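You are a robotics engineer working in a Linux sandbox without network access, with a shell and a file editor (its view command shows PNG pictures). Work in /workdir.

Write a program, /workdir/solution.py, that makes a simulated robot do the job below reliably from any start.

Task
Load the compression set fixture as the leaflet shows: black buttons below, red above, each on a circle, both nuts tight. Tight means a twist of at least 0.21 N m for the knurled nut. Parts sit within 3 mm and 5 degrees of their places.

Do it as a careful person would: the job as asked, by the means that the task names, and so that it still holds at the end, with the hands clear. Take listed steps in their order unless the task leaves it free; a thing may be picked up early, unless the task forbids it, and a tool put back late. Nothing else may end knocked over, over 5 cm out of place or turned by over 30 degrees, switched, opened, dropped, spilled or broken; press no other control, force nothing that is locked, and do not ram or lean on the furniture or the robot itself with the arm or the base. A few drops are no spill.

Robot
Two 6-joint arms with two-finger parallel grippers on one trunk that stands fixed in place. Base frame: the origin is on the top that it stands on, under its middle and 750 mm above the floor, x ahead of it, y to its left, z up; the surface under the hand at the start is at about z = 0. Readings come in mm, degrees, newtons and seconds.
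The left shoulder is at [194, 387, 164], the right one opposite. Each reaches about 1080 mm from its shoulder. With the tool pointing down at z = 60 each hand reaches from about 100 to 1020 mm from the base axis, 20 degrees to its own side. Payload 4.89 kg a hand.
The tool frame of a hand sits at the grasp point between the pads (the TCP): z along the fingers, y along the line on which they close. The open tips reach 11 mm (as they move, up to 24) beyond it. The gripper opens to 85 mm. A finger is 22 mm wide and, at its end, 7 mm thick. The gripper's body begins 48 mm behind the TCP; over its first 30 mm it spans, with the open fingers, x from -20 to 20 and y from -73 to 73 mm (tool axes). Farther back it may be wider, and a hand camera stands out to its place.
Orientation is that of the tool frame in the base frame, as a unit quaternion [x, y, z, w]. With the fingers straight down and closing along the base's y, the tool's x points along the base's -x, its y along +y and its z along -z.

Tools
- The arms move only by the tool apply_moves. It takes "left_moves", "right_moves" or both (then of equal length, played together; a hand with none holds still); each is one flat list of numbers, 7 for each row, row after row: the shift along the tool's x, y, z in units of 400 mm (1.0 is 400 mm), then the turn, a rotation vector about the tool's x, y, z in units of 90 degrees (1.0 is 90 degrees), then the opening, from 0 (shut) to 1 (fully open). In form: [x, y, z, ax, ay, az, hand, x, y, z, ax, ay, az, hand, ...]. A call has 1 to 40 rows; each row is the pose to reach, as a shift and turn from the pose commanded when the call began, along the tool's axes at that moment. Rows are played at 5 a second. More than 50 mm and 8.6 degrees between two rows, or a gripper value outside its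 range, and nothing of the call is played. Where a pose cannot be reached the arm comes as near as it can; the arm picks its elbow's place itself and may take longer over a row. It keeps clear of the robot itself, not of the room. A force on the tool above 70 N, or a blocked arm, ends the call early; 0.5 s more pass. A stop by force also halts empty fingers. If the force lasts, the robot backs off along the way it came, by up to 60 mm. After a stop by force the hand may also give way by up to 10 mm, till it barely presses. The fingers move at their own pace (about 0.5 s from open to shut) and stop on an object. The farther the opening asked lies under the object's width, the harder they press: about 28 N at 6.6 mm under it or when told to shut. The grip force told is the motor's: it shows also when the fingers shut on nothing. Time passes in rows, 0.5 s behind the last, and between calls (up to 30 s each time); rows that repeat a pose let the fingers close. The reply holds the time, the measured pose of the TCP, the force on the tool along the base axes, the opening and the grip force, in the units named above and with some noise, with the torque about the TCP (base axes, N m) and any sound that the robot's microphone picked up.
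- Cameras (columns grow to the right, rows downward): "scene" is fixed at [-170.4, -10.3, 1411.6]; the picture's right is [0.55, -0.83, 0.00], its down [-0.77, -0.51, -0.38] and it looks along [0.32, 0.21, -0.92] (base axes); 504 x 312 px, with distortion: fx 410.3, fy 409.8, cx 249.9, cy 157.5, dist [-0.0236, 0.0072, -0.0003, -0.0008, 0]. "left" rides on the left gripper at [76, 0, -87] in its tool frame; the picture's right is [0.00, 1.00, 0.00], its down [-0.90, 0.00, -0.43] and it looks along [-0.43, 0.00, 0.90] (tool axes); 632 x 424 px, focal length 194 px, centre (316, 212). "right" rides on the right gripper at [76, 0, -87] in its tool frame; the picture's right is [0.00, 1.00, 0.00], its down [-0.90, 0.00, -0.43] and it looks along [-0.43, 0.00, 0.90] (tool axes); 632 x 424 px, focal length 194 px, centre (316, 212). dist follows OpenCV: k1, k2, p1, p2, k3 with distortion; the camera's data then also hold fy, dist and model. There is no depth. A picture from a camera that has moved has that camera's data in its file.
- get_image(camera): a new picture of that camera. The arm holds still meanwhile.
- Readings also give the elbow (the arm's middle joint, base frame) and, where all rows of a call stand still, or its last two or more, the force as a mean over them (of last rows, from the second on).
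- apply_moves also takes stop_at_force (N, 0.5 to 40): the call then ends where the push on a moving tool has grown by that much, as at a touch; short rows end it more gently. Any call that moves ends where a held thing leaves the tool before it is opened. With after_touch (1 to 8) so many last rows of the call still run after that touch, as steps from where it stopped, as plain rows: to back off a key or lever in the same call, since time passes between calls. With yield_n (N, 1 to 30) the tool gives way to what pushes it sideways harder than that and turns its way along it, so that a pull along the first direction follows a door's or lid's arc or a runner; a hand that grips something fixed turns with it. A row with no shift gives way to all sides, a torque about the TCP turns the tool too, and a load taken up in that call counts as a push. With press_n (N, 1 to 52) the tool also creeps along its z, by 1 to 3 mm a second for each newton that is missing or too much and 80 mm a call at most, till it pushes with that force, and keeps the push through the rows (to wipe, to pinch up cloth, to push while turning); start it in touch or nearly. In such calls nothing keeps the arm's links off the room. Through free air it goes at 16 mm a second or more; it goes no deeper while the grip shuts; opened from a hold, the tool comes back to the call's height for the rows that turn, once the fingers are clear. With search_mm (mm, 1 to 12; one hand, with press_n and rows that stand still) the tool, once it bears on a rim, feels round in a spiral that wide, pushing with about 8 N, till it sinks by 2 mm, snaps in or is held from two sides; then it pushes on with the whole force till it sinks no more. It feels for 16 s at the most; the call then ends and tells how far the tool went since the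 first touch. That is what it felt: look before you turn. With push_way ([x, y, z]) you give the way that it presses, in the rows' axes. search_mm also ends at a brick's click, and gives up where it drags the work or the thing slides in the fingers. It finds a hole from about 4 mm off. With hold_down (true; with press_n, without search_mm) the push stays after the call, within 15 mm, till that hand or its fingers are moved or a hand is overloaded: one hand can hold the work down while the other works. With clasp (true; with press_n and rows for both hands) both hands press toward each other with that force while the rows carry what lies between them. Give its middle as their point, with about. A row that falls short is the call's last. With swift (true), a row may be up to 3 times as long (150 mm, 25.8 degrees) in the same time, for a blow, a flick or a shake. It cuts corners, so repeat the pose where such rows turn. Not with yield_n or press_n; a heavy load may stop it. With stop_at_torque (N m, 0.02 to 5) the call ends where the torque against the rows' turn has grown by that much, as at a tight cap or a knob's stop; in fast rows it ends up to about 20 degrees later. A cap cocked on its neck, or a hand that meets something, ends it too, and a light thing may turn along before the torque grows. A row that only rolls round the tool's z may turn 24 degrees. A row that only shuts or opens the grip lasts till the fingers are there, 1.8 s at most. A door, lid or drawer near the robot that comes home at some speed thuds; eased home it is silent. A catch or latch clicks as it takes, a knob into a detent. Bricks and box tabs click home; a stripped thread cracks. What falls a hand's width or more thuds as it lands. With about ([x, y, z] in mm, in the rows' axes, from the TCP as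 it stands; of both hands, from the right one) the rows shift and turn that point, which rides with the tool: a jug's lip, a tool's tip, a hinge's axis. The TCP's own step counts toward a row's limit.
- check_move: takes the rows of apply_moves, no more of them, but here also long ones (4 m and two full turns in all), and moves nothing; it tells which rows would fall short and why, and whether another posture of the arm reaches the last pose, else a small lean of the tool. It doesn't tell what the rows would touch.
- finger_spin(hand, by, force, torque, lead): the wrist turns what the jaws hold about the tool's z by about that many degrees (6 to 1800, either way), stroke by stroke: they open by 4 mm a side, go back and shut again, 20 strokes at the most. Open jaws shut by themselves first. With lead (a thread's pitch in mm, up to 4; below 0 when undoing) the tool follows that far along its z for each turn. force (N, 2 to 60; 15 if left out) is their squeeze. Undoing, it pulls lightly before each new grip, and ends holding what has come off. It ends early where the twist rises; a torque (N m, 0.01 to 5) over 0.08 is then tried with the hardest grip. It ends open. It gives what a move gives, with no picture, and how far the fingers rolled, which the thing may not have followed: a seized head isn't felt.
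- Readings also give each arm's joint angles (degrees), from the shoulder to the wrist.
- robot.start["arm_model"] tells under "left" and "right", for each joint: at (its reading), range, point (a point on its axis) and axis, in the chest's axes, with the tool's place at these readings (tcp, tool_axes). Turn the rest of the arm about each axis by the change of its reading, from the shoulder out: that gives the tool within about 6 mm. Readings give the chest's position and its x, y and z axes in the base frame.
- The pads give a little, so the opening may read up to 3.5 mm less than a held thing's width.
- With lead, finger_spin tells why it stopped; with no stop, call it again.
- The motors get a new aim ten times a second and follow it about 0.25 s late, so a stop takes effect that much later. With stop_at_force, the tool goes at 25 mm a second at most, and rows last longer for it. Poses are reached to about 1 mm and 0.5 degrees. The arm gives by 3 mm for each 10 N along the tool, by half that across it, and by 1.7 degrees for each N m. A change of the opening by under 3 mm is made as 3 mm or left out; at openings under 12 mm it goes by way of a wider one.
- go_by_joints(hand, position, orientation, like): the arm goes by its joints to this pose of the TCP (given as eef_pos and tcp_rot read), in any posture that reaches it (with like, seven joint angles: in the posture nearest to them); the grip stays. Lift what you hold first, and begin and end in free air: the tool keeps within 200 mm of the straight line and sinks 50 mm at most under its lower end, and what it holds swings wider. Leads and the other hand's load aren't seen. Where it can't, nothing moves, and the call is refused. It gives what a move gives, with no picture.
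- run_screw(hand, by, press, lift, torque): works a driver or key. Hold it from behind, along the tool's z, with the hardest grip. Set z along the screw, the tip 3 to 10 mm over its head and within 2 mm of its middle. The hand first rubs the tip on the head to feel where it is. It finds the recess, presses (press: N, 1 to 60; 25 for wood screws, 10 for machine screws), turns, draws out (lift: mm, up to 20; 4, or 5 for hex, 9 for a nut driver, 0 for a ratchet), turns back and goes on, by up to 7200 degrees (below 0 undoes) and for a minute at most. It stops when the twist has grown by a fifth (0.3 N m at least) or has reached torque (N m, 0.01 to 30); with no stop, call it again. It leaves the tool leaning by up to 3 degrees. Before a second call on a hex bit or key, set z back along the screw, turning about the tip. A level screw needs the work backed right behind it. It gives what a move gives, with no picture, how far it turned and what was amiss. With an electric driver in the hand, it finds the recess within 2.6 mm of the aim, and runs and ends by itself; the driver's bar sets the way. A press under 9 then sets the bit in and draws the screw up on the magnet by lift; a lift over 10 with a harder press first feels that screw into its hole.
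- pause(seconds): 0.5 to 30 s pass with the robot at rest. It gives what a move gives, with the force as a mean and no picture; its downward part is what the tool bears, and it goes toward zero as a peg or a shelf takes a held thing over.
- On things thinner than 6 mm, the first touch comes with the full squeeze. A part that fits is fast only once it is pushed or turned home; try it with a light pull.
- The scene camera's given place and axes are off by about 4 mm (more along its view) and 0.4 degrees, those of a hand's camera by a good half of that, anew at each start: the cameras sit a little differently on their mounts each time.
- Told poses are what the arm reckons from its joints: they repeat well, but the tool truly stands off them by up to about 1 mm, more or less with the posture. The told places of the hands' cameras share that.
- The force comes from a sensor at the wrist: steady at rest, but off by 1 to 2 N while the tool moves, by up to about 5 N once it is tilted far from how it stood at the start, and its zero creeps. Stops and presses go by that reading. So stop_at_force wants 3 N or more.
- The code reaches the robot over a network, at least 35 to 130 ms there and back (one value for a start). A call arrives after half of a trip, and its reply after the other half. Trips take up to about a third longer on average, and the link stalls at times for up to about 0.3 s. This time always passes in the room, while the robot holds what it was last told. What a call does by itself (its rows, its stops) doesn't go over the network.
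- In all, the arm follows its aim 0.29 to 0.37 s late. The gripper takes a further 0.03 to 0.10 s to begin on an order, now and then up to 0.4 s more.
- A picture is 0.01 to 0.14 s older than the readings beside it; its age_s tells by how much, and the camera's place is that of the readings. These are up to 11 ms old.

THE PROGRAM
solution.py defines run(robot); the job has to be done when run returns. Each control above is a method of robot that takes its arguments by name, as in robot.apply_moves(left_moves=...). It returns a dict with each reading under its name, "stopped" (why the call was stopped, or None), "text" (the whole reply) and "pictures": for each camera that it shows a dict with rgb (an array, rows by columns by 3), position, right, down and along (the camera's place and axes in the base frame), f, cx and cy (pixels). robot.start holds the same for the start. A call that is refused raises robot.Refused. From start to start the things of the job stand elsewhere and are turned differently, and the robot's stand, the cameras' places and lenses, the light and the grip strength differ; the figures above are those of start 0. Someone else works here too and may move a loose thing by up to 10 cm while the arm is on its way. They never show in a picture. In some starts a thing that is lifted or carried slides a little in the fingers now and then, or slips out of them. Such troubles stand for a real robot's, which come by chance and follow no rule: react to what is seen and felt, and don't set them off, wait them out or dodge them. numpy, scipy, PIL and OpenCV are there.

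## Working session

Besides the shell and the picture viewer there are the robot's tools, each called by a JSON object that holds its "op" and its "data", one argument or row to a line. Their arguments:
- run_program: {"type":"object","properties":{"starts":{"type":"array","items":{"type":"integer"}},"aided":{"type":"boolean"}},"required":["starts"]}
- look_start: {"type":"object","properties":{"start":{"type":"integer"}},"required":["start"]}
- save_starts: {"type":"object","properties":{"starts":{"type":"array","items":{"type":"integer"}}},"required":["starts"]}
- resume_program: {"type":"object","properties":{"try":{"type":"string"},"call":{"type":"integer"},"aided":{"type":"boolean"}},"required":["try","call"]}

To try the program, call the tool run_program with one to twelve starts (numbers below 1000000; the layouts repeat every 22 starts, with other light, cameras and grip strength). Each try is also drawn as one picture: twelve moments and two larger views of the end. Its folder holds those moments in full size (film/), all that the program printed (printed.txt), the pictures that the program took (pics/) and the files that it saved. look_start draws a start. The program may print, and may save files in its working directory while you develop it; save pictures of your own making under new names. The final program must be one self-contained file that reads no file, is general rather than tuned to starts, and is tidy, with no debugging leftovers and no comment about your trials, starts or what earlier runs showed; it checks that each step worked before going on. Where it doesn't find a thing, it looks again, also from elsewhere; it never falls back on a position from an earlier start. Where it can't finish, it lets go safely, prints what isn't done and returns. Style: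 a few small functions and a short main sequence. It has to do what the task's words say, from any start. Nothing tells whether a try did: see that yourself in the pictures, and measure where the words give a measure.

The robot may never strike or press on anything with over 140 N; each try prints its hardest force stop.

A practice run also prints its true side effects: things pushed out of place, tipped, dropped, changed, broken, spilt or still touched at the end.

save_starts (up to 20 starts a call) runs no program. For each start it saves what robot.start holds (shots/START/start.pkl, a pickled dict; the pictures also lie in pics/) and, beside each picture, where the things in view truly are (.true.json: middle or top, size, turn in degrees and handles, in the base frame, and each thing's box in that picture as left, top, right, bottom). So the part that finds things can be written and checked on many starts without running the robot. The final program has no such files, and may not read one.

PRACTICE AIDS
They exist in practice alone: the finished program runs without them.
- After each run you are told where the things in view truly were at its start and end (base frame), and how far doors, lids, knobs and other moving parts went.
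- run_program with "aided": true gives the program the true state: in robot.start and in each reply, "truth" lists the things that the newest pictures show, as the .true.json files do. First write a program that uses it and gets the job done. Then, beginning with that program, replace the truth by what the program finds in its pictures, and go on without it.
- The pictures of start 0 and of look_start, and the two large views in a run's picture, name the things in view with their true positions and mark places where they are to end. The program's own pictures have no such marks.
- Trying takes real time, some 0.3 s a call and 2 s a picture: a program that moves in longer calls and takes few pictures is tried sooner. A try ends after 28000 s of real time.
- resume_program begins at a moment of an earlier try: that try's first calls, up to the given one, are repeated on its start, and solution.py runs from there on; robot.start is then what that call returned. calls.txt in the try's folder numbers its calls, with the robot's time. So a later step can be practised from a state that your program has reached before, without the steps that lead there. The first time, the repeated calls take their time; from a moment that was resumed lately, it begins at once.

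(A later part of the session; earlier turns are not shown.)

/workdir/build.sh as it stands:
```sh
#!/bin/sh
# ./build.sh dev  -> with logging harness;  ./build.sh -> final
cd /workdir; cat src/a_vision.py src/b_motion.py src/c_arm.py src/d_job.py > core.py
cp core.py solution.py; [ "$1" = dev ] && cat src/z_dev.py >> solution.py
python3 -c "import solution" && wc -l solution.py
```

```bash
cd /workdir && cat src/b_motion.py
```

```text
# ---------------------------------------------------------------- the arms' geometry

# A pose is the TCP's x, y, z and the tool's yaw, pitch and roll away from pointing straight down.
DOWN = np.diag([-1.0, 1.0, -1.0])
ARM_FOOT = {"left": np.array([60.0, 420.0, 0.0]), "right": np.array([60.0, -420.0, 0.0])}
INWARD = {"left": -1, "right": 1}
SHOULDER, UPPER_ARM, FOREARM, ARM_OFFSET, WRIST_LINK, WRIST_TO_TCP = 164, 425, 392, 134, 100, 242
LEAST_WRIST_RADIUS, LEAST_SPAN, LONGEST_SPAN = 211, 160, 811
FULLY_OPEN, JAW_PLAY, SQUEEZE, PAD_HALF_WIDTH, FINGER_THICKNESS = 85.0, 11.0, 8.0, 11.0, 7.0


def tool_axes(poses):
    return Rotation.from_euler("ZYX", poses[..., 3:], degrees=True).as_matrix() @ DOWN


def shifted(pose, shift):
    return np.r_[pose[:3] + shift, pose[3:]]


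def backed_off(pose, distance):
    return shifted(pose, -distance * tool_axes(pose)[:, 2])


def fingertip(opening):
    """How far the fingers reach beyond the TCP; they swing on links 57 mm long."""
    return np.sqrt(57.15 ** 2 - (opening / 2 - 5.9) ** 2) - 32.95


def tip_corner(pose):
    """The lowest corner of the shut fingertips."""
    axes = tool_axes(pose)
    return pose[:3] + axes @ np.r_[-np.sign(axes[2, :2]) * [PAD_HALF_WIDTH, FINGER_THICKNESS], fingertip(0)]


def on_tips(point, pose):
    """The pose, turned nearly as the given one, at which the shut fingers stand on the point by one corner."""
    pose = np.r_[point, pose[3:] + [0, 2, 2]]
    middle = point + fingertip(0) * tool_axes(pose)[:, 2]
    return shifted(pose, point - np.r_[middle[:2], tip_corner(pose)[2]])


def posture(hand, poses):
    """For rows of poses: spheres along the arm, its heading, its wrist's roll and its slack in reach."""
    axes = tool_axes(poses)
    wrist = poses[:, :3] - WRIST_TO_TCP * axes[:, :, 2]
    out = wrist - ARM_FOOT[hand]
    heading = bearing(out) - INWARD[hand] * np.degrees(np.arcsin(np.minimum(ARM_OFFSET / flat(out), 1)))
    ahead, left = direction(heading), direction(heading + 90)
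    link = np.cross(axes[:, :, 2], left)
    link /= np.linalg.norm(link, axis=1, keepdims=True)
    roll = np.degrees(np.arctan2(np.sum(link * axes[:, :, 1], 1), -np.sum(link * axes[:, :, 0], 1)))
    aside, root = INWARD[hand] * ARM_OFFSET * left, ARM_FOOT[hand] + SHOULDER * UP
    knuckle = wrist - WRIST_LINK * link - aside
    span = np.linalg.norm(knuckle - root, axis=1)
    rise = np.arctan2(knuckle[:, 2] - SHOULDER, np.sum((knuckle - root) * ahead, 1)) + np.arccos(
        np.clip((UPPER_ARM ** 2 + span ** 2 - FOREARM ** 2) / (2 * UPPER_ARM * span), -1, 1))
    elbow = root + UPPER_ARM * (np.cos(rise)[:, None] * ahead + np.sin(rise)[:, None] * UP)
    links = [(root + aside, elbow + aside, 62, 7), (root + aside, root + aside, 88, 1),
             (elbow, knuckle, 50, 8), (knuckle + aside, wrist, 55, 3)]
    spheres = np.concatenate([np.insert(np.linspace(a, b, n, axis=1), 3, r, 2) for a, b, r, n in links], 1)
    return spheres, heading, -roll, np.min([flat(out) - LEAST_WRIST_RADIUS, span - LEAST_SPAN, LONGEST_SPAN - span], 0)


def unwound(hand, pose):
    """The same pose with the yaw that the wrist's limited roll gives it."""
    _, heading, roll, _ = posture(hand, pose[None])
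    return np.r_[pose[:3], heading + roll + wrap(pose[3] - heading - roll), pose[4:]]


def pose_of(hand, position, axes):
    return unwound(hand, np.r_[position, Rotation.from_matrix(axes @ DOWN).as_euler("ZYX", degrees=True)])


def raised(hand, pose, height):
    """The pose lifted to the height, and drawn in where the arm would not reach so far up there."""
    pose, out = np.r_[pose[:2], max(height, pose[2]), pose[3:]], pose[:3] - ARM_FOOT[hand]
    short = max(5 - posture(hand, pose[None])[3][0], 0) * (flat(out) > 600)
    return shifted(pose, -1.5 * short * direction(bearing(out)))


def hand_spheres(opening):
    """The gripper and its camera as rows of x, y, z and radius, in the tool frame."""
    tip, half = fingertip(opening), opening / 2
    finger = [(x, half + 4, tip - z, 4) for x in (-7, 0, 7) for z in (4, 12, 20, 28)]
    finger += [(0, half + 14, tip - 42, 15), (0, half / 2 + 30, -48, 18), (0, half / 5 + 45, -66, 21), (0, 15, -70, 22)]
    body = [(0, 0, -100, 42), (0, 0, -140, 45), (0, 0, -190, 45), (45, 0, -120, 28), (80, 0, -95, 32)]
    return np.vstack([finger, np.array(finger) * [1, -1, 1, 1], body])


def carried(poses, spheres):
    """Spheres of the tool frame at each of the poses."""
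    centres = poses[:, None, :3] + spheres[:, :3] @ np.swapaxes(tool_axes(poses), 1, 2)
    return np.concatenate([centres, np.broadcast_to(spheres[:, 3:], centres.shape[:2] + (1,))], 2)


def straight(start, goal, step=42.0):
    change = goal - start
    count = np.ceil(max(np.linalg.norm(change[:3]) / step, np.linalg.norm(change[3:]) / 7, 1))
    return np.linspace(start, goal, int(count) + 1)[1:]


def screwing(pose, axis, angle, step=8.4):
    """A path from the pose on that turns clockwise about an upright axis and follows a nut down its stud."""
    return np.array([np.r_[axis + turn(-by * UP) @ (pose[:3] - axis) - PITCH * by / 360 * UP, pose[3] - by, pose[4:]]
                     for by in np.linspace(0, angle, int(np.ceil(abs(angle) / step)) + 1)])


def with_margin(stops):
    """The same poses a few mm aside, on each side in turn."""
    return [np.array([shifted(stop, 5 * direction(side)) for stop in stops]) for side in range(0, 360, 90)]


def arc(hand, start, goal):
    """A path that bends round the arm's own foot."""
    def polar(pose):
        return np.r_[bearing(pose[:3] - ARM_FOOT[hand]), flat(pose[:3] - ARM_FOOT[hand]), pose[2:]]

    a, b = polar(start), polar(goal)
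    length = np.linalg.norm((b - a)[:3] * [np.radians(max(a[1], b[1])), 1, 1])
    steps = np.linspace(a, b, int(np.ceil(max(length / 42, np.linalg.norm((b - a)[3:]) / 7, 1))) + 1)[1:]
    return np.c_[(ARM_FOOT[hand] + steps[:, 1:2] * direction(steps[:, 0]))[:, :2], steps[:, 2:]]


# ---------------------------------------------------------------- obstacles

def distance_to(thing, points):
    along, across, up = np.moveaxis((points - thing.foot) @ turn(thing.yaw * UP), -1, 0)
    if thing.kind == "leaflet":
        sin, cos = np.sin(np.radians(LEAFLET_SLOPE)), np.cos(np.radians(LEAFLET_SLOPE))
        slope = np.max([up * cos - along * sin, along - LEAFLET_DEPTH, up - LEAFLET_HEIGHT], 0)
        return outside(slope, abs(across) - LEAFLET_WIDTH / 2) - 8
    if thing.kind in LENGTH:
        return outside(abs(along) - LENGTH[thing.kind] / 2, abs(across) - WIDTH[thing.kind] / 2, up - thing.height)
    return outside(np.hypot(along, across) - WIDTH[thing.kind] / 2, up - thing.height)


def from_nearer_foot(thing):
    return min((thing.foot - foot for foot in ARM_FOOT.values()), key=flat)


def distance_to_trunk(points):
    """Distance to the arms' feet and the camera pole; close by, the robot's own check has the last word."""
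    x, y, z = np.moveaxis(points, -1, 0)
    feet = np.hypot(x - 60, abs(y) - 420)
    return np.min([outside(feet - 87, z - 100), outside(feet - 72, z - 235),
                   outside(x - 66, -60 - x, abs(y) - 26, z - 78), np.hypot(x + 0.2 * z + 5, y) - 25], 0)
```

```bash
cd /workdir && ./build.sh dev
```

```text
1604 solution.py
```

{"op": "run_program", "data": {
  "starts": [254,232,276,111,54],
  "aided": true
}}

```text
start 254: the program ran to its end; ended at 1215 s after 690 calls; force stops 0; side effects: none; picture: runs/050_start254/film.png
truly, at the start (base frame, mm): fixture base middle [150.0, 72.0, 34.0], turned 88.0 degrees; set button middle [230.0, -57.0, 6.0], turned 67.0 degrees; set button middle [426.0, 8.0, 6.0], turned -158.0 degrees; set button middle [316.0, 43.0, 6.0], turned 65.0 degrees; spacer ring middle [232.0, 273.0, 5.0], turned -75.0 degrees; spacer ring middle [303.0, 282.0, 5.0], turned 63.0 degrees; platen middle [262.0, 559.0, 18.0], turned -123.0 degrees; set button middle [264.0, 201.0, 6.0], turned 138.0 degrees; set button middle [324.0, 182.0, 6.0], turned -163.0 degrees; spacer ring middle [365.0, 126.0, 5.0], turned -166.0 degrees; spacer ring middle [389.0, 56.0, 5.0], turned -89.0 degrees; platen middle [343.0, 507.0, 18.0], turned -123.0 degrees; knurled nut middle [126.0, 228.0, 9.0], turned 49.0 degrees; knurled nut middle [309.0, 373.0, 9.0], turned 46.0 degrees; plate rest middle [302.0, 533.0, 7.0], turned -123.0 degrees; leaflet middle [597.0, 285.0, 133.0], turned -90.0 degrees
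truly, at the end (base frame, mm): fixture base middle [149.0, 72.0, 34.0], turned 88.0 degrees; platen middle [150.0, 72.0, 53.0], turned 88.0 degrees; platen middle [148.0, 71.0, 33.0], turned 88.0 degrees; knurled nut middle [152.0, 148.0, 66.0], turned -92.0 degrees; knurled nut middle [146.0, -4.0, 66.0], turned -41.0 degrees; guide pin middle [415.0, -326.0, 50.0], turned -90.0 degrees; core pin middle [415.0, -378.0, 26.0], turned -90.0 degrees; leaflet middle [599.0, -460.0, 133.0], turned -90.0 degrees; rubber charge middle [380.0, -240.0, 6.0], turned -85.0 degrees; core pin middle [415.0, -430.0, 26.0], turned -90.0 degrees; inner tube middle [310.0, -265.0, 12.0], turned -90.0 degrees; pin block middle [415.0, -430.0, 10.0], turned -90.0 degrees; inner tube middle [310.0, -197.0, 12.0], turned -90.0 degrees; rubber charge middle [380.0, -152.0, 6.0], turned -94.0 degrees; core pin middle [415.0, -482.0, 26.0], turned -90.0 degrees; guide pin middle [415.0, -534.0, 50.0], turned -90.0 degrees
Not finished: the buttons are not all seen on their circles. Parts not loaded: none.
loaded 14 sim 1215s calls 690 pics 86 real 1808s

start 232: the program ran to its end; ended at 4988 s after 2282 calls; force stops 0; side effects: none; picture: runs/050_start232/film.png
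truly, at the start (base frame, mm): fixture base middle [150.0, 72.0, 34.0], turned 88.0 degrees; set button middle [230.0, -57.0, 6.0], turned 67.0 degrees; set button middle [426.0, 8.0, 6.0], turned -158.0 degrees; set button middle [316.0, 43.0, 6.0], turned 65.0 degrees; spacer ring middle [232.0, 273.0, 5.0], turned -75.0 degrees; spacer ring middle [303.0, 282.0, 5.0], turned 63.0 degrees; platen middle [262.0, 559.0, 18.0], turned -123.0 degrees; set button middle [264.0, 201.0, 6.0], turned 138.0 degrees; set button middle [324.0, 182.0, 6.0], turned -163.0 degrees; spacer ring middle [365.0, 126.0, 5.0], turned -166.0 degrees; spacer ring middle [389.0, 56.0, 5.0], turned -89.0 degrees; platen middle [343.0, 507.0, 18.0], turned -123.0 degrees; knurled nut middle [126.0, 228.0, 9.0], turned 49.0 degrees; knurled nut middle [309.0, 373.0, 9.0], turned 46.0 degrees; plate rest middle [302.0, 533.0, 7.0], turned -123.0 degrees; leaflet middle [597.0, 285.0, 133.0], turned -90.0 degrees
truly, at the end (base frame, mm): fixture base middle [145.0, 70.0, 34.0], turned 85.0 degrees; platen middle [145.0, 71.0, 54.0], turned 85.0 degrees; set button middle [122.0, 52.0, 44.0], turned 80.0 degrees; platen middle [144.0, 70.0, 33.0], turned 85.0 degrees; knurled nut middle [152.0, 146.0, 66.0], turned 101.0 degrees; knurled nut middle [138.0, -5.0, 67.0], turned 157.0 degrees; guide pin middle [415.0, -326.0, 50.0], turned -90.0 degrees; core pin middle [415.0, -378.0, 26.0], turned -90.0 degrees; leaflet middle [599.0, -460.0, 133.0], turned -90.0 degrees; rubber charge middle [380.0, -240.0, 6.0], turned -85.0 degrees; core pin middle [415.0, -430.0, 26.0], turned -90.0 degrees; inner tube middle [310.0, -265.0, 12.0], turned -90.0 degrees; pin block middle [415.0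, -430.0, 10.0], turned -90.0 degrees; inner tube middle [310.0, -197.0, 12.0], turned -90.0 degrees; rubber charge middle [380.0, -152.0, 6.0], turned -94.0 degrees; core pin middle [415.0, -482.0, 26.0], turned -90.0 degrees
Beginning a step anew, as a platen did not stay in the hand.
Beginning a step anew, as a platen did not stay in the hand.
Beginning a step anew, as a nut does not run down its thread.
Beginning a step anew, as a nut does not run down its thread.
Beginning a step anew, as a nut does not run down its thread.
Beginning a step anew, as a nut does not run down its thread.
Beginning a step anew, as a nut does not run down its thread.
Beginning a step anew, as a nut does not run down its thread.
Beginning a step anew, as a nut does not run down its thread.
Beginning a step anew, as a nut does not run down its thread.
Beginning a step anew, as a nut does not run down its thread.
Beginning a step anew, as a nut does not run down its thread.
Beginning a step anew, as a nut does not run down its thread.
Not finished: a nut does not run down its thread. Parts not loaded: none.
loaded 14 sim 4988s calls 2282 pics 102 real 8048s

start 276: the program ran to its end; ended at 3641 s after 1819 calls; force stops 0; side effects: none; picture: runs/050_start276/film.png
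truly, at the start (base frame, mm): fixture base middle [150.0, 72.0, 34.0], turned 88.0 degrees; set button middle [230.0, -57.0, 6.0], turned 67.0 degrees; set button middle [426.0, 8.0, 6.0], turned -158.0 degrees; set button middle [316.0, 43.0, 6.0], turned 65.0 degrees; spacer ring middle [232.0, 273.0, 5.0], turned -75.0 degrees; spacer ring middle [303.0, 282.0, 5.0], turned 63.0 degrees; platen middle [262.0, 559.0, 18.0], turned -123.0 degrees; set button middle [189.0, 355.0, 6.0], turned 31.0 degrees; set button middle [264.0, 201.0, 6.0], turned 138.0 degrees; set button middle [324.0, 182.0, 6.0], turned -163.0 degrees; spacer ring middle [365.0, 126.0, 5.0], turned -166.0 degrees; spacer ring middle [389.0, 56.0, 5.0], turned -89.0 degrees; platen middle [343.0, 507.0, 18.0], turned -123.0 degrees; knurled nut middle [126.0, 228.0, 9.0], turned 49.0 degrees; knurled nut middle [308.0, 373.0, 9.0], turned 46.0 degrees; plate rest middle [302.0, 533.0, 7.0], turned -123.0 degrees
truly, at the end (base frame, mm): fixture base middle [146.0, 70.0, 34.0], turned 86.0 degrees; set button middle [144.0, 31.0, 23.0], turned 91.0 degrees; set button middle [167.0, 90.0, 23.0], turned -14.0 degrees; spacer ring middle [141.0, -6.0, 42.0], turned -3.0 degrees; spacer ring middle [151.0, 146.0, 42.0], turned 146.0 degrees; platen middle [147.0, 71.0, 54.0], turned 86.0 degrees; set button middle [148.0, 112.0, 43.0], turned -17.0 degrees; set button middle [133.0, 63.0, 44.0], turned 64.0 degrees; spacer ring middle [141.0, -5.0, 22.0], turned 146.0 degrees; spacer ring middle [152.0, 146.0, 22.0], turned -48.0 degrees; platen middle [146.0, 70.0, 33.0], turned 86.0 degrees; knurled nut middle [152.0, 146.0, 66.0], turned -122.0 degrees; knurled nut middle [141.0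, -5.0, 67.0], turned 171.0 degrees; guide pin middle [415.0, -326.0, 50.0], turned -90.0 degrees; core pin middle [415.0, -378.0, 26.0], turned -90.0 degrees; leaflet middle [599.0, -460.0, 133.0], turned -90.0 degrees
Beginning a step anew, as a ring did not stay in the hand.
Beginning a step anew, as a nut does not run down its thread.
Beginning a step anew, as a nut does not run down its thread.
Beginning a step anew, as a nut does not run down its thread.
Beginning a step anew, as a nut does not run down its thread.
Beginning a step anew, as a nut does not run down its thread.
Beginning a step anew, as a nut does not run down its thread.
Beginning a step anew, as a nut does not run down its thread.
Beginning a step anew, as a nut does not run down its thread.
Beginning a step anew, as a nut does not run down its thread.
The fixture is loaded, and its nuts bore 0.31 and 0.34 N m.
loaded 14 sim 3641s calls 1819 pics 105 real 7123s

start 111: the program ran to its end; ended at 1463 s after 872 calls; force stops 0; side effects: none; picture: runs/050_start111/film.png
truly, at the start (base frame, mm): fixture base middle [211.0, 367.0, 34.0], turned -71.0 degrees; set button middle [216.0, 87.0, 6.0], turned -178.0 degrees; set button middle [556.0, 132.0, 6.0], turned -134.0 degrees; set button middle [335.0, 73.0, 6.0], turned 136.0 degrees; spacer ring middle [456.0, 346.0, 5.0], turned -46.0 degrees; spacer ring middle [450.0, 415.0, 5.0], turned 100.0 degrees; platen middle [214.0, 606.0, 18.0], turned -86.0 degrees; set button middle [331.0, 374.0, 6.0], turned 153.0 degrees; set button middle [114.0, 220.0, 6.0], turned 178.0 degrees; set button middle [401.0, 116.0, 6.0], turned 115.0 degrees; spacer ring middle [223.0, 219.0, 5.0], turned 27.0 degrees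; spacer ring middle [384.0, 177.0, 5.0], turned -74.0 degrees; platen middle [310.0, 613.0, 18.0], turned -86.0 degrees; knurled nut middle [399.0, 403.0, 9.0], turned -88.0 degrees; knurled nut middle [434.0, 515.0, 9.0], turned -151.0 degrees; rubber charge middle [380.0, -52.0, 6.0], turned -94.0 degrees
truly, at the end (base frame, mm): fixture base middle [212.0, 368.0, 34.0], turned -72.0 degrees; set button middle [212.0, 367.0, 23.0], turned -120.0 degrees; set button middle [199.0, 406.0, 23.0], turned -54.0 degrees; set button middle [223.0, 329.0, 23.0], turned -158.0 degrees; spacer ring middle [234.0, 296.0, 22.0], turned -133.0 degrees; spacer ring middle [188.0, 440.0, 42.0], turned 178.0 degrees; platen middle [212.0, 368.0, 54.0], turned 108.0 degrees; set button middle [212.0, 368.0, 43.0], turned -129.0 degrees; set button middle [200.0, 406.0, 43.0], turned -135.0 degrees; set button middle [225.0, 329.0, 43.0], turned 65.0 degrees; spacer ring middle [235.0, 295.0, 42.0], turned -85.0 degrees; platen middle [212.0, 368.0, 33.0], turned 108.0 degrees; knurled nut middle [235.0, 295.0, 66.0], turned 36.0 degrees; knurled nut middle [188.0, 440.0, 67.0], turned -146.0 degrees; leaflet middle [606.0, 403.0, 133.0], turned -89.0 degrees; guide pin middle [415.0, -226.0, 50.0], turned -90.0 degrees
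Beginning a step anew, as a black button is off its circle.
Beginning a step anew, as the seat of a platen cannot be reached.
Beginning a step anew, as there is no room to turn a nut.
The fixture is loaded, and its nuts bore 0.51 and 0.63 N m.
loaded 14 sim 1463s calls 872 pics 92 real 1903s

start 54: the program ran to its end; ended at 4490 s after 2042 calls; force stops 0; side effects: none; picture: runs/050_start54/film.png
truly, at the start (base frame, mm): fixture base middle [290.0, 245.0, 34.0], turned -90.0 degrees; set button middle [408.0, 182.0, 6.0], turned 164.0 degrees; set button middle [183.0, 179.0, 6.0], turned 85.0 degrees; set button middle [511.0, -15.0, 6.0], turned -148.0 degrees; spacer ring middle [198.0, 294.0, 5.0], turned -125.0 degrees; spacer ring middle [185.0, 230.0, 5.0], turned 62.0 degrees; platen middle [319.0, 480.0, 18.0], turned -57.0 degrees; set button middle [207.0, 396.0, 6.0], turned 75.0 degrees; set button middle [259.0, -13.0, 6.0], turned -54.0 degrees; set button middle [168.0, 110.0, 6.0], turned -49.0 degrees; spacer ring middle [453.0, 243.0, 5.0], turned -148.0 degrees; spacer ring middle [314.0, 46.0, 5.0], turned 165.0 degrees; platen middle [400.0, 532.0, 18.0], turned -57.0 degrees; knurled nut middle [393.0, 31.0, 9.0], turned -77.0 degrees; knurled nut middle [86.0, 88.0, 9.0], turned -163.0 degrees; inner tube middle [310.0, -129.0, 12.0], turned -90.0 degrees
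truly, at the end (base frame, mm): fixture base middle [283.0, 245.0, 34.0], turned -94.0 degrees; set button middle [263.0, 191.0, 23.0], turned 96.0 degrees; set button middle [302.0, 188.0, 23.0], turned 169.0 degrees; spacer ring middle [277.0, 170.0, 42.0], turned 86.0 degrees; platen middle [283.0, 246.0, 54.0], turned 86.0 degrees; set button middle [230.0, 254.0, 16.0], turned -76.0 degrees; platen middle [283.0, 245.0, 33.0], turned 86.0 degrees; knurled nut middle [277.0, 170.0, 68.0], turned 36.0 degrees; knurled nut middle [288.0, 321.0, 66.0], turned -143.0 degrees; guide pin middle [415.0, -326.0, 50.0], turned -90.0 degrees; core pin middle [415.0, -378.0, 26.0], turned -90.0 degrees; leaflet middle [599.0, -460.0, 133.0], turned -90.0 degrees; rubber charge middle [380.0, -240.0, 6.0], turned -85.0 degrees; core pin middle [415.0, -430.0, 26.0], turned -90.0 degrees; inner tube middle [310.0, -265.0, 12.0], turned -90.0 degrees; pin block middle [415.0, -430.0, 10.0], turned -90.0 degrees
Beginning a step anew, as a nut does not run down its thread.
Beginning a step anew, as a nut does not run down its thread.
Beginning a step anew, as a nut does not run down its thread.
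Beginning a step anew, as a nut does not run down its thread.
Beginning a step anew, as a nut does not run down its thread.
Beginning a step anew, as a nut does not run down its thread.
Beginning a step anew, as a nut does not run down its thread.
Beginning a step anew, as a nut does not run down its thread.
Beginning a step anew, as a nut does not run down its thread.
Beginning a step anew, as a nut cannot be reached.
Beginning a step anew, as a nut cannot be reached.
Beginning a step anew, as a nut cannot be reached.
Beginning a step anew, as a nut cannot be reached.
Not finished: a nut cannot be reached. Parts not loaded: none.
loaded 14 sim 4490s calls 2042 pics 96 real 8176s
```

```bash
cd /workdir; cp final_v2.py solution.py; for s in 232 276 54 254 111; do echo == $s; grep -n -E "^ *(> run_down|< run_down|< feel |> feel .*->|> turn_nut|SNAP|!! )" runs/050_start$s/log.txt | cut -c1-170 | head -64; done | head -330
```

```text
== 232
519:    !! TROUBLE a platen did not stay in the hand
550:    !! TROUBLE a platen did not stay in the hand
686:> run_down  nut[152.4  148.43  66.  ]y88.2 True
701:  < feel 57.70
711:  < feel 83.51
712:  > turn_nut right nut[152.58 148.21  65.81]y88.2 [152.58 148.21  92.47 133.22   0.     0.  ] 150 5.86
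733:  < feel 77.49
734:  > turn_nut right nut[152.58 148.21  59.79]y88.2 [152.58 148.21  92.47 133.22   0.     0.  ] 150 1.34
748:  < feel 76.59
749:  > turn_nut right nut[152.58 148.21  58.89]y88.2 [152.58 148.21  92.47 133.22   0.     0.  ] 150 0.67
762:  < feel 76.03
763:  > turn_nut right nut[152.58 148.21  58.33]y88.2 [152.58 148.21  92.47 133.22   0.     0.  ] 150 0.25
775:  < feel 75.82
785:  < feel 57.84
789:  > turn_nut right nut[152.58 148.21  58.12]y88.2 [152.58 148.21  92.47 133.22   0.     0.  ] 150 0.20
801:  < feel 75.47
811:  < feel 57.80
815:  > turn_nut right nut[152.58 148.21  57.77]y88.2 [152.58 148.21  92.47 133.22   0.     0.  ] 150 0.20
827:  < feel 75.29
837:  < feel 57.75
841:  > turn_nut right nut[152.58 148.21  57.59]y88.2 [152.58 148.21  92.47 133.22   0.     0.  ] 150 0.20
853:  < feel 75.02
863:  < feel 57.68
867:  > turn_nut right nut[152.58 148.21  57.32]y88.2 [152.58 148.21  92.47 133.22   0.     0.  ] 150 0.20
879:  < feel 75.07
889:  < feel 57.72
893:  > turn_nut right nut[152.58 148.21  57.37]y88.2 [152.58 148.21  92.47 133.22   0.     0.  ] 150 0.20
905:  < feel 74.89
915:  < feel 57.90
919:  > turn_nut right nut[152.58 148.21  57.19]y88.2 [152.58 148.21  92.47 133.22   0.     0.  ] 150 0.20
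931:  < feel 74.80
941:  < feel 58.11
945:  > turn_nut right nut[152.58 148.21  57.1 ]y88.2 [152.58 148.21  92.47 133.22   0.     0.  ] 150 -0.17
953:< run_down None
954:SNAP t1108 [150.  72.] -40,-1 0,0 40,-1 -39,-0 3,1 n75@-62 n66@99
955:> run_down  nut[147.69  -3.5   66.  ]y88.2 False
970:  < feel 57.97
980:  < feel 84.32
981:  > turn_nut right nut[146.65  -3.35  66.35]y88.2 [146.65  -3.35  92.47 148.22   0.     0.  ] 150 6.26
1003:  < feel 78.13
1004:  > turn_nut right nut[146.65  -3.35  60.16]y88.2 [146.65  -3.35  92.47 148.22   0.     0.  ] 150 1.62
1018:  < feel 77.05
1019:  > turn_nut right nut[146.65  -3.35  59.08]y88.2 [146.65  -3.35  92.47 148.22   0.     0.  ] 150 0.81
1032:  < feel 76.90
1033:  > turn_nut right nut[146.65  -3.35  58.93]y88.2 [146.65  -3.35  92.47 148.22   0.     0.  ] 150 0.70
1046:  < feel 76.71
1047:  > turn_nut right nut[146.65  -3.35  58.75]y88.2 [146.65  -3.35  92.47 148.22   0.     0.  ] 150 0.56
1059:  < feel 76.83
1060:  > turn_nut right nut[146.65  -3.35  58.86]y88.2 [146.65  -3.35  92.47 148.22   0.     0.  ] 150 0.65
1073:  < feel 76.72
1074:  > turn_nut right nut[146.65  -3.35  58.75]y88.2 [146.65  -3.35  92.47 148.22   0.     0.  ] 150 0.56
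1086:  < feel 76.81
1087:  > turn_nut right nut[146.65  -3.35  58.84]y88.2 [146.65  -3.35  92.47 148.22   0.     0.  ] 150 0.63
1100:  < feel 76.92
1101:  > turn_nut right nut[146.65  -3.35  58.95]y88.2 [146.65  -3.35  92.47 148.22   0.     0.  ] 150 0.71
1114:  < feel 76.70
1115:  > turn_nut right nut[146.65  -3.35  58.73]y88.2 [146.65  -3.35  92.47 148.22   0.     0.  ] 150 0.55
1127:  < feel 76.75
1128:  > turn_nut right nut[146.65  -3.35  58.78]y88.2 [146.65  -3.35  92.47 148.22   0.     0.  ] 150 0.58
1140:  < feel 76.83
1141:  > turn_nut right nut[146.65  -3.35  58.86]y88.2 [146.65  -3.35  92.47 148.22   0.     0.  ] 150 0.65
1148:  !! TROUBLE a nut does not run down its thread
1154:> run_down  nut[146.65  -3.35  58.86]y88.2 False
1169:  < feel 57.73
== 276
318:  !! TROUBLE a ring did not stay in the hand
659:> run_down  nut[151.97 147.98  66.  ]y87.6 True
674:  < feel 57.37
684:  < feel 83.10
685:  > turn_nut right nut[152.63 147.72  65.73]y87.6 [152.63 147.72  92.47 132.61   0.     0.  ] 150 5.80
706:  < feel 77.41
707:  > turn_nut right nut[152.63 147.72  60.03]y87.6 [152.63 147.72  92.47 132.61   0.     0.  ] 150 1.53
721:  < feel 75.79
722:  > turn_nut right nut[152.63 147.72  58.42]y87.6 [152.63 147.72  92.47 132.61   0.     0.  ] 150 0.31
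734:  < feel 75.48
744:  < feel 57.21
748:  > turn_nut right nut[152.63 147.72  58.11]y87.6 [152.63 147.72  92.47 132.61   0.     0.  ] 150 0.20
760:  < feel 75.39
770:  < feel 57.34
774:  > turn_nut right nut[152.63 147.72  58.02]y87.6 [152.63 147.72  92.47 132.61   0.     0.  ] 150 0.20
786:  < feel 75.42
796:  < feel 57.45
800:  > turn_nut right nut[152.63 147.72  58.05]y87.6 [152.63 147.72  92.47 132.61   0.     0.  ] 150 0.20
812:  < feel 75.22
822:  < feel 57.42
826:  > turn_nut right nut[152.63 147.72  57.85]y87.6 [152.63 147.72  92.47 132.61   0.     0.  ] 150 0.20
838:  < feel 75.03
848:  < feel 57.62
852:  > turn_nut right nut[152.63 147.72  57.66]y87.6 [152.63 147.72  92.47 132.61   0.     0.  ] 150 -0.10
860:< run_down None
861:SNAP t976 [150.  72.] -39,1 -0,1 39,0 -40,1 -0,1 n75@-76 n66@-129
862:> run_down  nut[145.62  -3.89  66.  ]y87.6 False
877:  < feel 57.25
887:  < feel 83.90
888:  > turn_nut right nut[145.78  -3.9   66.64]y87.6 [145.78  -3.9   92.47 147.61   0.     0.  ] 150 6.48
910:  < feel 77.68
911:  > turn_nut right nut[145.78  -3.9   60.43]y87.6 [145.78  -3.9   92.47 147.61   0.     0.  ] 150 1.82
925:  < feel 76.07
926:  > turn_nut right nut[145.78  -3.9   58.81]y87.6 [145.78  -3.9   92.47 147.61   0.     0.  ] 150 0.61
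938:  < feel 75.95
939:  > turn_nut right nut[145.78  -3.9   58.7 ]y87.6 [145.78  -3.9   92.47 147.61   0.     0.  ] 150 0.52
951:  < feel 76.02
952:  > turn_nut right nut[145.78  -3.9   58.76]y87.6 [145.78  -3.9   92.47 147.61   0.     0.  ] 150 0.57
964:  < feel 75.80
965:  > turn_nut right nut[145.78  -3.9   58.54]y87.6 [145.78  -3.9   92.47 147.61   0.     0.  ] 150 0.41
977:  < feel 75.97
978:  > turn_nut right nut[145.78  -3.9   58.71]y87.6 [145.78  -3.9   92.47 147.61   0.     0.  ] 150 0.54
990:  < feel 76.05
991:  > turn_nut right nut[145.78  -3.9   58.8 ]y87.6 [145.78  -3.9   92.47 147.61   0.     0.  ] 150 0.60
1003:  < feel 75.98
1004:  > turn_nut right nut[145.78  -3.9   58.73]y87.6 [145.78  -3.9   92.47 147.61   0.     0.  ] 150 0.55
1016:  < feel 76.03
1017:  > turn_nut right nut[145.78  -3.9   58.78]y87.6 [145.78  -3.9   92.47 147.61   0.     0.  ] 150 0.59
1029:  < feel 75.90
1030:  > turn_nut right nut[145.78  -3.9   58.65]y87.6 [145.78  -3.9   92.47 147.61   0.     0.  ] 150 0.49
1042:  < feel 75.90
1043:  > turn_nut right nut[145.78  -3.9   58.65]y87.6 [145.78  -3.9   92.47 147.61   0.     0.  ] 150 0.48
1049:  !! TROUBLE a nut does not run down its thread
1055:> run_down  nut[145.78  -3.9   58.65]y87.6 False
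1070:  < feel 57.22
1080:  < feel 76.08
1081:  > turn_nut right nut[144.28  -4.79  58.86]y87.6 [144.28  -4.79  85.12 147.61   0.     0.  ] 150 0.65
1094:  < feel 76.07
1095:  > turn_nut right nut[144.28  -4.79  58.85]y87.6 [144.28  -4.79  85.12 147.61   0.     0.  ] 150 0.64
1108:  < feel 75.96
1109:  > turn_nut right nut[144.28  -4.79  58.75]y87.6 [144.28  -4.79  85.12 147.61   0.     0.  ] 150 0.56
1121:  < feel 76.11
1122:  > turn_nut right nut[144.28  -4.79  58.9 ]y87.6 [144.28  -4.79  85.12 147.61   0.     0.  ] 150 0.67
1135:  < feel 75.90
== 54
616:> run_down  nut[290.27 320.8   66.  ]y89.9 True
631:  < feel 57.80
641:  < feel 84.76
642:  > turn_nut right nut[289.38 320.92  66.96]y89.9 [289.38 320.92  92.47 134.9    0.     0.  ] 150 6.72
664:  < feel 77.95
665:  > turn_nut right nut[289.38 320.92  60.16]y89.9 [289.38 320.92  92.47 134.9    0.     0.  ] 150 1.62
679:  < feel 76.59
680:  > turn_nut right nut[289.38 320.92  58.79]y89.9 [289.38 320.92  92.47 134.9    0.     0.  ] 150 0.59
692:  < feel 75.92
702:  < feel 57.90
706:  > turn_nut right nut[289.38 320.92  58.13]y89.9 [289.38 320.92  92.47 134.9    0.     0.  ] 150 0.20
718:  < feel 75.68
728:  < feel 58.01
732:  > turn_nut right nut[289.38 320.92  57.89]y89.9 [289.38 320.92  92.47 134.9    0.     0.  ] 150 0.20
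744:  < feel 75.35
754:  < feel 57.80
758:  > turn_nut right nut[289.38 320.92  57.55]y89.9 [289.38 320.92  92.47 134.9    0.     0.  ] 150 0.20
770:  < feel 75.49
780:  < feel 57.87
784:  > turn_nut right nut[289.38 320.92  57.7 ]y89.9 [289.38 320.92  92.47 134.9    0.     0.  ] 150 0.20
796:  < feel 75.25
806:  < feel 57.83
810:  > turn_nut right nut[289.38 320.92  57.46]y89.9 [289.38 320.92  92.47 134.9    0.     0.  ] 150 0.20
822:  < feel 75.09
832:  < feel 57.84
836:  > turn_nut right nut[289.38 320.92  57.29]y89.9 [289.38 320.92  92.47 134.9    0.     0.  ] 150 0.20
848:  < feel 74.82
858:  < feel 57.86
862:  > turn_nut right nut[289.38 320.92  57.03]y89.9 [289.38 320.92  92.47 134.9    0.     0.  ] 150 0.20
874:  < feel 74.99
884:  < feel 57.93
888:  > turn_nut right nut[289.38 320.92  57.19]y89.9 [289.38 320.92  92.47 134.9    0.     0.  ] 150 0.20
900:  < feel 74.94
910:  < feel 58.04
914:  > turn_nut right nut[289.38 320.92  57.14]y89.9 [289.38 320.92  92.47 134.9    0.     0.  ] 150 0.20
920:  !! TROUBLE a nut does not run down its thread
926:> run_down  nut[289.38 320.92  57.14]y89.9 True
941:  < feel 58.17
951:  < feel 74.95
961:  < feel 58.07
965:  > turn_nut right nut[288.89 320.48  56.78]y89.9 [288.89 320.48  83.61 149.9    0.     0.  ] 150 0.20
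977:  < feel 74.87
987:  < feel 57.95
991:  > turn_nut right nut[288.89 320.48  56.7 ]y89.9 [288.89 320.48  83.61 149.9    0.     0.  ] 150 0.20
1003:  < feel 74.68
1013:  < feel 58.10
1017:  > turn_nut right nut[288.89 320.48  56.51]y89.9 [288.89 320.48  83.61 149.9    0.     0.  ] 150 0.20
1029:  < feel 74.87
1039:  < feel 58.00
1043:  > turn_nut right nut[288.89 320.48  56.7 ]y89.9 [288.89 320.48  83.61 149.9    0.     0.  ] 150 0.20
1055:  < feel 75.02
1065:  < feel 58.02
1069:  > turn_nut right nut[288.89 320.48  56.85]y89.9 [288.89 320.48  83.61 149.9    0.     0.  ] 150 0.20
1081:  < feel 74.97
1091:  < feel 57.97
1095:  > turn_nut right nut[288.89 320.48  56.8 ]y89.9 [288.89 320.48  83.61 149.9    0.     0.  ] 150 0.20
1107:  < feel 74.80
1117:  < feel 58.10
1121:  > turn_nut right nut[288.89 320.48  56.63]y89.9 [288.89 320.48  83.61 149.9    0.     0.  ] 150 0.20
1133:  < feel 74.73
1143:  < feel 57.99
1147:  > turn_nut right nut[288.89 320.48  56.56]y89.9 [288.89 320.48  83.61 149.9    0.     0.  ] 150 0.20
1159:  < feel 74.95
1169:  < feel 57.88
== 254
629:> run_down  nut[151.96 147.8   66.  ]y88.0 True
644:  < feel 57.13
654:  < feel 82.86
655:  > turn_nut right nut[152.54 147.36  65.73]y88.0 [152.54 147.36  92.47 132.99   0.     0.  ] 150 5.80
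676:  < feel 77.56
677:  > turn_nut right nut[152.54 147.36  60.43]y88.0 [152.54 147.36  92.47 132.99   0.     0.  ] 150 1.82
691:  < feel 75.71
692:  > turn_nut right nut[152.54 147.36  58.59]y88.0 [152.54 147.36  92.47 132.99   0.     0.  ] 150 0.44
704:  < feel 75.44
705:  > turn_nut right nut[152.54 147.36  58.31]y88.0 [152.54 147.36  92.47 132.99   0.     0.  ] 150 0.23
717:  < feel 75.09
727:  < feel 57.50
731:  > turn_nut right nut[152.54 147.36  57.96]y88.0 [152.54 147.36  92.47 132.99   0.     0.  ] 150 -0.15
739:< run_down None
740:SNAP t863 [150.  72.] -40,1 0,0 39,-1 -40,1 0,-1 n75@-76 n66@-81
741:> run_down  nut[146.62  -4.1   66.  ]y88.0 False
756:  < feel 57.64
766:  < feel 84.00
767:  > turn_nut right nut[145.92  -3.9   66.36]y88.0 [145.92  -3.9   92.47 147.99   0.     0.  ] 150 6.27
789:  < feel 77.78
790:  > turn_nut right nut[145.92  -3.9   60.15]y88.0 [145.92  -3.9   92.47 147.99   0.     0.  ] 150 1.61
804:  < feel 76.26
805:  > turn_nut right nut[145.92  -3.9   58.63]y88.0 [145.92  -3.9   92.47 147.99   0.     0.  ] 150 0.47
817:  < feel 76.06
818:  > turn_nut right nut[145.92  -3.9   58.43]y88.0 [145.92  -3.9   92.47 147.99   0.     0.  ] 150 0.32
830:  < feel 75.73
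833:< run_down None
834:SNAP t1070 [149.  72.] -40,-0 0,0 38,-2 -40,-0 0,-2 n67@87 n66@-81
855:SNAP t1089 [149.  72.] -40,-0 0,0 38,-1 -40,-0 0,-2 n67@55 n66@-81
876:SNAP t1108 [149.  72.] -40,-2 0,0 38,-1 -40,-0 0,-2 n67@24 n67@-67
899:SNAP t1128 [149.  72.] -40,-2 0,0 38,-1 -40,-0 0,-2 n67@-15 n67@-64
920:SNAP t1147 [149.  72.] -40,-2 0,0 38,-1 -40,-1 0,-2 n67@-14 n66@-82
944:SNAP t1170 [149.  72.] -40,-3 -0,1 38,-1 -40,-1 0,-3 n67@-11 n66@-94
964:SNAP t1188 [149.  72.] -40,-3 -0,1 38,-1 -40,-2 0,-4 n66@-41 n66@-92
1004:  !! TROUBLE the buttons are not all seen on their circles
1009:SNAP t1215 [149.  72.] -40,-3 -0,1 38,-1 -40,-2 0,-4 38,-2 n66@-41 n66@-92
== 111
250:    !! TROUBLE a black button is off its circle
379:  !! TROUBLE the seat of a platen cannot be reached
805:> run_down  nut[186.07 439.39  66.  ]y108.9 True
816:    !! TROUBLE there is no room to turn a nut
822:> run_down  nut[186.07 439.39  66.  ]y108.9 True
842:  < feel 57.45
852:  < feel 84.73
853:  > turn_nut left nut[184.87 438.17  67.28]y108.9 [194.9  444.92  92.88  33.92  48.     0.  ] 45 6.96
902:  < feel 78.51
903:  > turn_nut left nut[184.87 438.17  61.06]y108.9 [194.9  444.92  92.88  33.92  48.     0.  ] 45 2.30
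927:  < feel 76.32
928:  > turn_nut left nut[184.87 438.17  58.87]y108.9 [194.9  444.92  92.88  33.92  48.     0.  ] 45 0.65
943:  < feel 75.68
953:  < feel 57.60
957:  > turn_nut left nut[184.87 438.17  58.23]y108.9 [194.9  444.92  92.88  33.92  48.     0.  ] 45 0.20
970:  < feel 75.46
980:  < feel 57.50
984:  > turn_nut left nut[184.87 438.17  58.01]y108.9 [194.9  444.92  92.88  33.92  48.     0.  ] 45 0.20
997:  < feel 75.56
1007:  < feel 57.79
1011:  > turn_nut left nut[184.87 438.17  58.11]y108.9 [194.9  444.92  92.88  33.92  48.     0.  ] 45 -0.14
1019:< run_down None
1020:SNAP t1134 [212. 368.] -40,-1 0,0 40,-0 -40,0 0,0 41,0 n67@-147 n74@155
1021:> run_down  nut[235.36 295.61  66.  ]y108.9 False
1042:  < feel 57.70
1052:  < feel 83.24
1053:  > turn_nut left nut[235.74 295.44  65.54]y108.9 [237.36 294.64  94.24 -26.08  12.     0.  ] 105 5.66
1077:  < feel 78.08
1078:  > turn_nut left nut[235.74 295.44  60.38]y108.9 [237.36 294.64  94.24 -26.08  12.     0.  ] 105 1.78
1094:  < feel 76.42
1095:  > turn_nut left nut[235.74 295.44  58.71]y108.9 [237.36 294.64  94.24 -26.08  12.     0.  ] 105 0.53
1108:  < feel 75.92
1111:< run_down None
1112:SNAP t1333 [212. 368.] -40,-1 1,-0 41,-1 -40,0 0,0 41,0 n67@-147 n67@168
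1139:SNAP t1351 [212. 368.] -40,-1 1,-0 40,-2 -40,0 0,0 41,0 n67@-147 n67@136
1166:SNAP t1371 [212. 368.] -40,-1 1,-0 40,-2 -40,0 0,0 41,0 n67@-147 n67@105
1193:SNAP t1390 [212. 368.] -40,-1 1,-0 40,-2 -40,0 0,0 41,0 n67@-147 n67@75
1223:SNAP t1413 [212. 368.] -40,-1 1,-0 40,-2 -40,0 0,0 41,0 n67@-147 n66@36
1243:SNAP t1431 [212. 368.] -40,-1 1,-0 40,-2 -40,0 0,0 41,0 n67@-146 n66@36
1269:SNAP t1447 [212. 368.] -40,-1 1,-0 40,-2 -40,0 0,0 41,0 n67@-146 n66@36
1292:SNAP t1463 [212. 368.] -40,-1 1,-0 40,-2 -40,0 0,0 41,0 n67@-146 n66@36
```

```bash
cd /workdir && sed -n '/- tightening/,/^def views_from_side/p' src_old11/d_job.py; diff src_old11/c_arm.py src/c_arm.py; python3 t40.py 025 035 036 037 038 041 045 046 048 049 050 2>/dev/null | cut -c1-260
```

```text
# ---------------------------------------------------------------- tightening

SNUG, TIGHT, FIRM = 0.18, 0.25, 0.28  # twists in N m; what counts as tight leaves a margin for the sensor's noise


def hover_at_nut(place, nut):
    """Brings a hand before a nut on its stud; gives the arm, its pose for a grip and how far it may turn."""
    plans = [(ways, arm) for arm in place.arms for lean in LEANS if (ways := seat_stances(place, arm, nut, lean))]
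    for ways, arm in sorted(plans, key=lambda plan: plan[0][0][0]):
        arm.opening = WIDTH["nut"] + JAW_PLAY
        pose = hover(place, arm, [pose for _, pose in ways[:8]])
        if pose is not None:
            place.tries[arm, lean_of(pose)] += 1
            nut.foot = (fit_round(arm.look(), "nut", nut.foot) or nut).foot
            pose = grasp_pose(nut, pose[3], lean_of(pose), tips=3)
            return arm, pose, stroke_angle(place, arm, nut, shifted(pose, (place.deck().top[2] - nut.foot[2] - 2) * UP))
    raise Trouble("a nut cannot be reached")


def feel(arm, pose):
    """The height at which the shut fingertips meet something, at about the pose."""
    opening, arm.opening = arm.opening, 0
    arm.go(shifted(pose, 14 * UP))
    touched = [arm.go(shifted(pose, -6 * UP), step=step, stop_at_force=5) for step in (2.5, 1)]
    height = tip_corner(arm.pose)[2]
    arm.go(shifted(pose, 20 * UP))
    arm.set_jaws(opening)
    if not touched[-1]:
        raise Trouble("the fingers found nothing to touch")
    return height


def feel_platen(place, arm, nut, pose):
    """Feels the upper platen's height beside a nut, with the hand turned as for the pose, and comes back."""
    middle = place.deck().top
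    spots = [Thing("nut", middle + share * (nut.foot - middle) * [1, 1, 0], nut.yaw) for share in (0.5, 0.35, 0)]
    touches = [on_tips(spot.foot, free) for spot in spots for _, free in stances(place, arm, spot, lean_of(pose))]
    touch = hover(place, arm, sorted(touches, key=lambda touch: abs(touch[3] - pose[3]) // 10)[:8])
    if touch is not None:
        height = feel(arm, touch)
        if hover(place, arm, [pose]) is not None:
            return height
    place.tries[arm, lean_of(pose)] += 5
    raise Trouble("the upper platen cannot be reached")


def turn_nut(arm, nut, pose, by, stroke):
    reach_down(arm, pose)
    for angle in np.diff(np.r_[0:by:stroke, by]):
        path = screwing(pose, nut.foot, angle)
        arm.stroke(path)
        pose[2] = path[-1, 2]
    arm.go(backed_off(pose, 35))


def run_down(place, nut, gap_left):
    """Turns a nut down till the fingertips feel that it stands gap_left above the platen."""
    arm, pose, stroke = hover_at_nut(place, nut)
    platen, seated = feel_platen(place, arm, nut, pose), place.deck().top[2]
    for _ in range(9):
        gap = feel(arm, on_tips(np.r_[nut.foot[:2], seated + HEIGHT["nut"]], pose)) - HEIGHT["nut"] - platen
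        nut.foot[2] = seated + gap
        if gap < gap_left + 0.08:
            return withdraw(arm)
        by = (0.75 * (gap - gap_left) + 0.05) / PITCH * 360
        turn_nut(arm, nut, grasp_pose(nut, pose[3], lean_of(pose), tips=5), by, stroke)
    raise Trouble("a nut does not run down its thread")


def nip_up(place, nut):
    """Turns a nut on by a little in the hardest grip, step by step; gives the highest twist that it bore."""
    arm, pose, _ = hover_at_nut(place, nut)
    reach_down(arm, pose)
    at_rest, highest, arm.opening = arm.twist_about(nut.foot), 0, 0
    arm.play(pose[None], rest=0)
    for turned in range(4, STROKES[0], 4):
        arm.play(screwing(arm.pose, nut.foot, 4)[1:], rest=0)
        highest = max(highest, arm.twist_about(nut.foot) - at_rest)
        if highest > FIRM or highest < SNUG and turned > 30:
            break
    withdraw(arm)
    return highest


def tighten(place):
    """Makes both nuts tight and gives the twists that they bore.

    They are levelled first and then worked by turns, as buttons creep out from under a slanting platen.
    """
    nuts = [place.seat(step) for step in STACK[:-3:-1]]
    for nut, gap_left in zip(nuts, (0.16, 0.1)):
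        persist(place, run_down, nut, gap_left)
    twist = others_twist = 0
    for _ in range(20):
        previous, twist = twist, persist(place, nip_up, nuts[0])
        if min(previous, twist) > TIGHT:
            return previous, twist
        if twist > min(others_twist - 0.1, TIGHT):  # else this nut lags, and has to catch up first
            nuts, others_twist = nuts[::-1], twist
    raise Trouble("the nuts do not come tight")


def views_from_side(place):
92,94c92,96
<     def stroke(self, path):
<         """Grips a nut, takes it along the path, lets go and comes back."""
<         openings = [self.opening] + [WIDTH["nut"] - SQUEEZE] * len(path) + [self.opening] * (len(path) + 1)
---
>     def stroke(self, path, undo):
>         """Goes along the path and comes back, with a nut in the grip on the way out or, to undo it, on the way back."""
>         grip = WIDTH["nut"] - SQUEEZE
>         out, back = (self.opening, grip) if undo else (grip, self.opening)
>         openings = [self.opening] + [out] * len(path) + [back] * len(path) + [self.opening]
025/39 L17 57.09 57.16 | 0/-1(8,0)d0 0/-1(0,23)d0
025/41 L19 57.23 57.54 | 0/-1(0,0)d1 0/-1(0,20)d1
035/44 L0 57.49 57.87 | 4/8(32,0)d1 12/8(0,31)d1 34/9(31,-1)d1 25/11(0,30)d1
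035/46 L2 57.88 58.02 | 6/8(31,0)d1 18/8(0,32)d1 33/4(12,0)d1 33/1(0,4)d1
035/48 L4 57.32 57.32 | 14/8(30,0)d1 30/11(0,42)d1 33/2(4,0)d1
035/89 L1 57.48 57.70 | 11/8(32,0)d0 4/8(0,28)d1 25/11(46,121)d1 10/8(0,31)d1 25/11(43,1)d1 6/8(1,30)d1 33/5(20,0)d1 5/8(0,31)d1 35/5(4,0)d1 16/8(0,24)d1 35/5(21,0)d1 16/8(0,30)d2 41/3(0,0)d2 34/1(0,1)d1
036/49 L5 57.24 57.60 | 29/10(40,0)d0 20/8(0,31)d1 38/2(1,0)d1 29/3(0,11)d1
036/53 L9 57.40 57.23 | 56/3(1,0)d1 45/4(0,0)d1
036/54 L10 57.92 57.92 | 3/8(32,0)d0 4/8(0,32)d1 6/8(32,0)d1 5/8(0,32)d1 31/10(39,-1)d1 7/8(0,32)d1 31/8(0,8)d2 31/10(0,0)d2
036/57 L13 57.35 57.57 | 6/8(0,31)d1 2/8(31,0)d1 10/8(0,32)d1 18/8(31,-1)d1 32/8(-1,14)d1 29/2(5,0)d1
036/58 L14 57.16 57.40 | 32/1(0,0)d0 24/11(0,44)d0
037/59 L15 57.03 57.44 | 43/5(0,0)d1 20/8(21,0)d1 30/6(15,0)d1 43/5(0,0)d1
037/60 L16 57.65 57.53 | 2/8(32,0)d0 11/8(0,32)d0 1/8(33,0)d0 35/6(23,-1)d1 30/1(0,1)d1
037/62 L18 56.63 56.50 | 12/8(32,0)d0 38/3(0,9)d0 30/7(25,0)d1
037/64 L20 57.63 57.67 | 39/7(28,0)d0 37/5(0,18)d0
037/65 L21 57.10 57.39 | 39/6(11,5)d1 8/8(-18,29)d1 31/9(-6,19)d2 34/8(3,-2)d2
038/111 L1 57.40 57.50 | 5/8(34,-1)d0 4/8(0,37)d1 5/8(33,0)d1 6/8(0,33)d1 4/8(31,0)d1 0/8(0,31)d1 6/8(32,0)d1 6/8(0,31)d1 7/8(29,0)d1 5/8(0,31)d1 7/8(31,0)d1 2/8(0,29)d1 10/8(30,0)d2 2/8(0,29)d2 10/8(30,1)d2 6/8(0,31)d2 15/8(29,0)d2 3/8(0,29)d2 2/8(0,30)d2 4/8
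038/34 L12 57.11 57.36 | 40/6(0,0)d1 34/2(0,0)d1
038/69 L3 57.19 57.39 | 4/8(30,0)d1 6/8(0,32)d1 4/8(31,0)d1 16/8(0,32)d2 37/5(14,0)d1 18/8(0,32)d1 46/1(0,0)d1 31/4(15,0)d1
038/73 L7 57.13 57.47 | 6/8(32,0)d0 16/8(0,33)d1 43/8(31,-1)d1 33/8(0,33)d1
038/85 L19 57.49 57.52 | 3/8(31,0)d1 2/8(1,30)d1 2/8(31,0)d1 5/8(0,28)d1 28/11(31,0)d1 30/3(0,8)d1
041/111 L1 57.38 57.73 | 9/8(32,0)d0 7/8(0,30)d0 25/5(21,0)d0 36/7(0,24)d0
041/69 L3 57.25 57.27 | 10/8(33,0)d1 29/9(0,35)d1 30/1(4,0)d1
041/91 L3 57.04 57.11 | 5/8(33,0)d1 4/8(0,31)d1 6/8(32,0)d1 26/11(0,34)d1 37/7(24,-1)d1
041/95 L7 57.38 57.54 | 4/8(33,0)d1 15/8(0,31)d1 30/10(39,0)d1 29/9(0,35)d1
045/232 L12 57.43 57.75 | 44/2(0,0)d0 39/9(35,0)d1
045/254 L12 57.35 57.56 | 9/8(1,32)d1 7/8(32,-1)d1 16/8(-4,15)d2 7/8(24,-21)d3 33/6(-1,11)d4 29/10(35,-3)d5
046/254 L12 | 9/8(0,32)d1 12/8(1,30)d1 20/3(5,-2)d1 10/8(30,-14)d2 11/8(29,-14)d3 25/8(17,-2)d4 33/5(0,2)d4 37/2(4,-1)d4
048/23 L1 |
048/237 L17 |
048/239 L19 |
048/241 L21 |
048/34 L12 |
049/21 L21 |
049/239 L19 |
049/241 L21 |
049/34 L12 |
049/41 L19 |
050/111 L1 | 6/8(0,32)d1 7/8(0,31)d1 4/8(0,30)d1 21/11(0,39)d1 52/4(-1,0)d1 63/4(0,0)d1
050/232 L12 |
050/254 L12 | 8/8(32,0)d1 6/8(31,-14)d2 30/10(39,-3)d2 18/8(-1,18)d2 28/11(-3,12)d3 37/7(30,-2)d3
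050/276 L12 | 31/1(0,0)d0 34/9(-27,13)d1
050/54 L10 |
```

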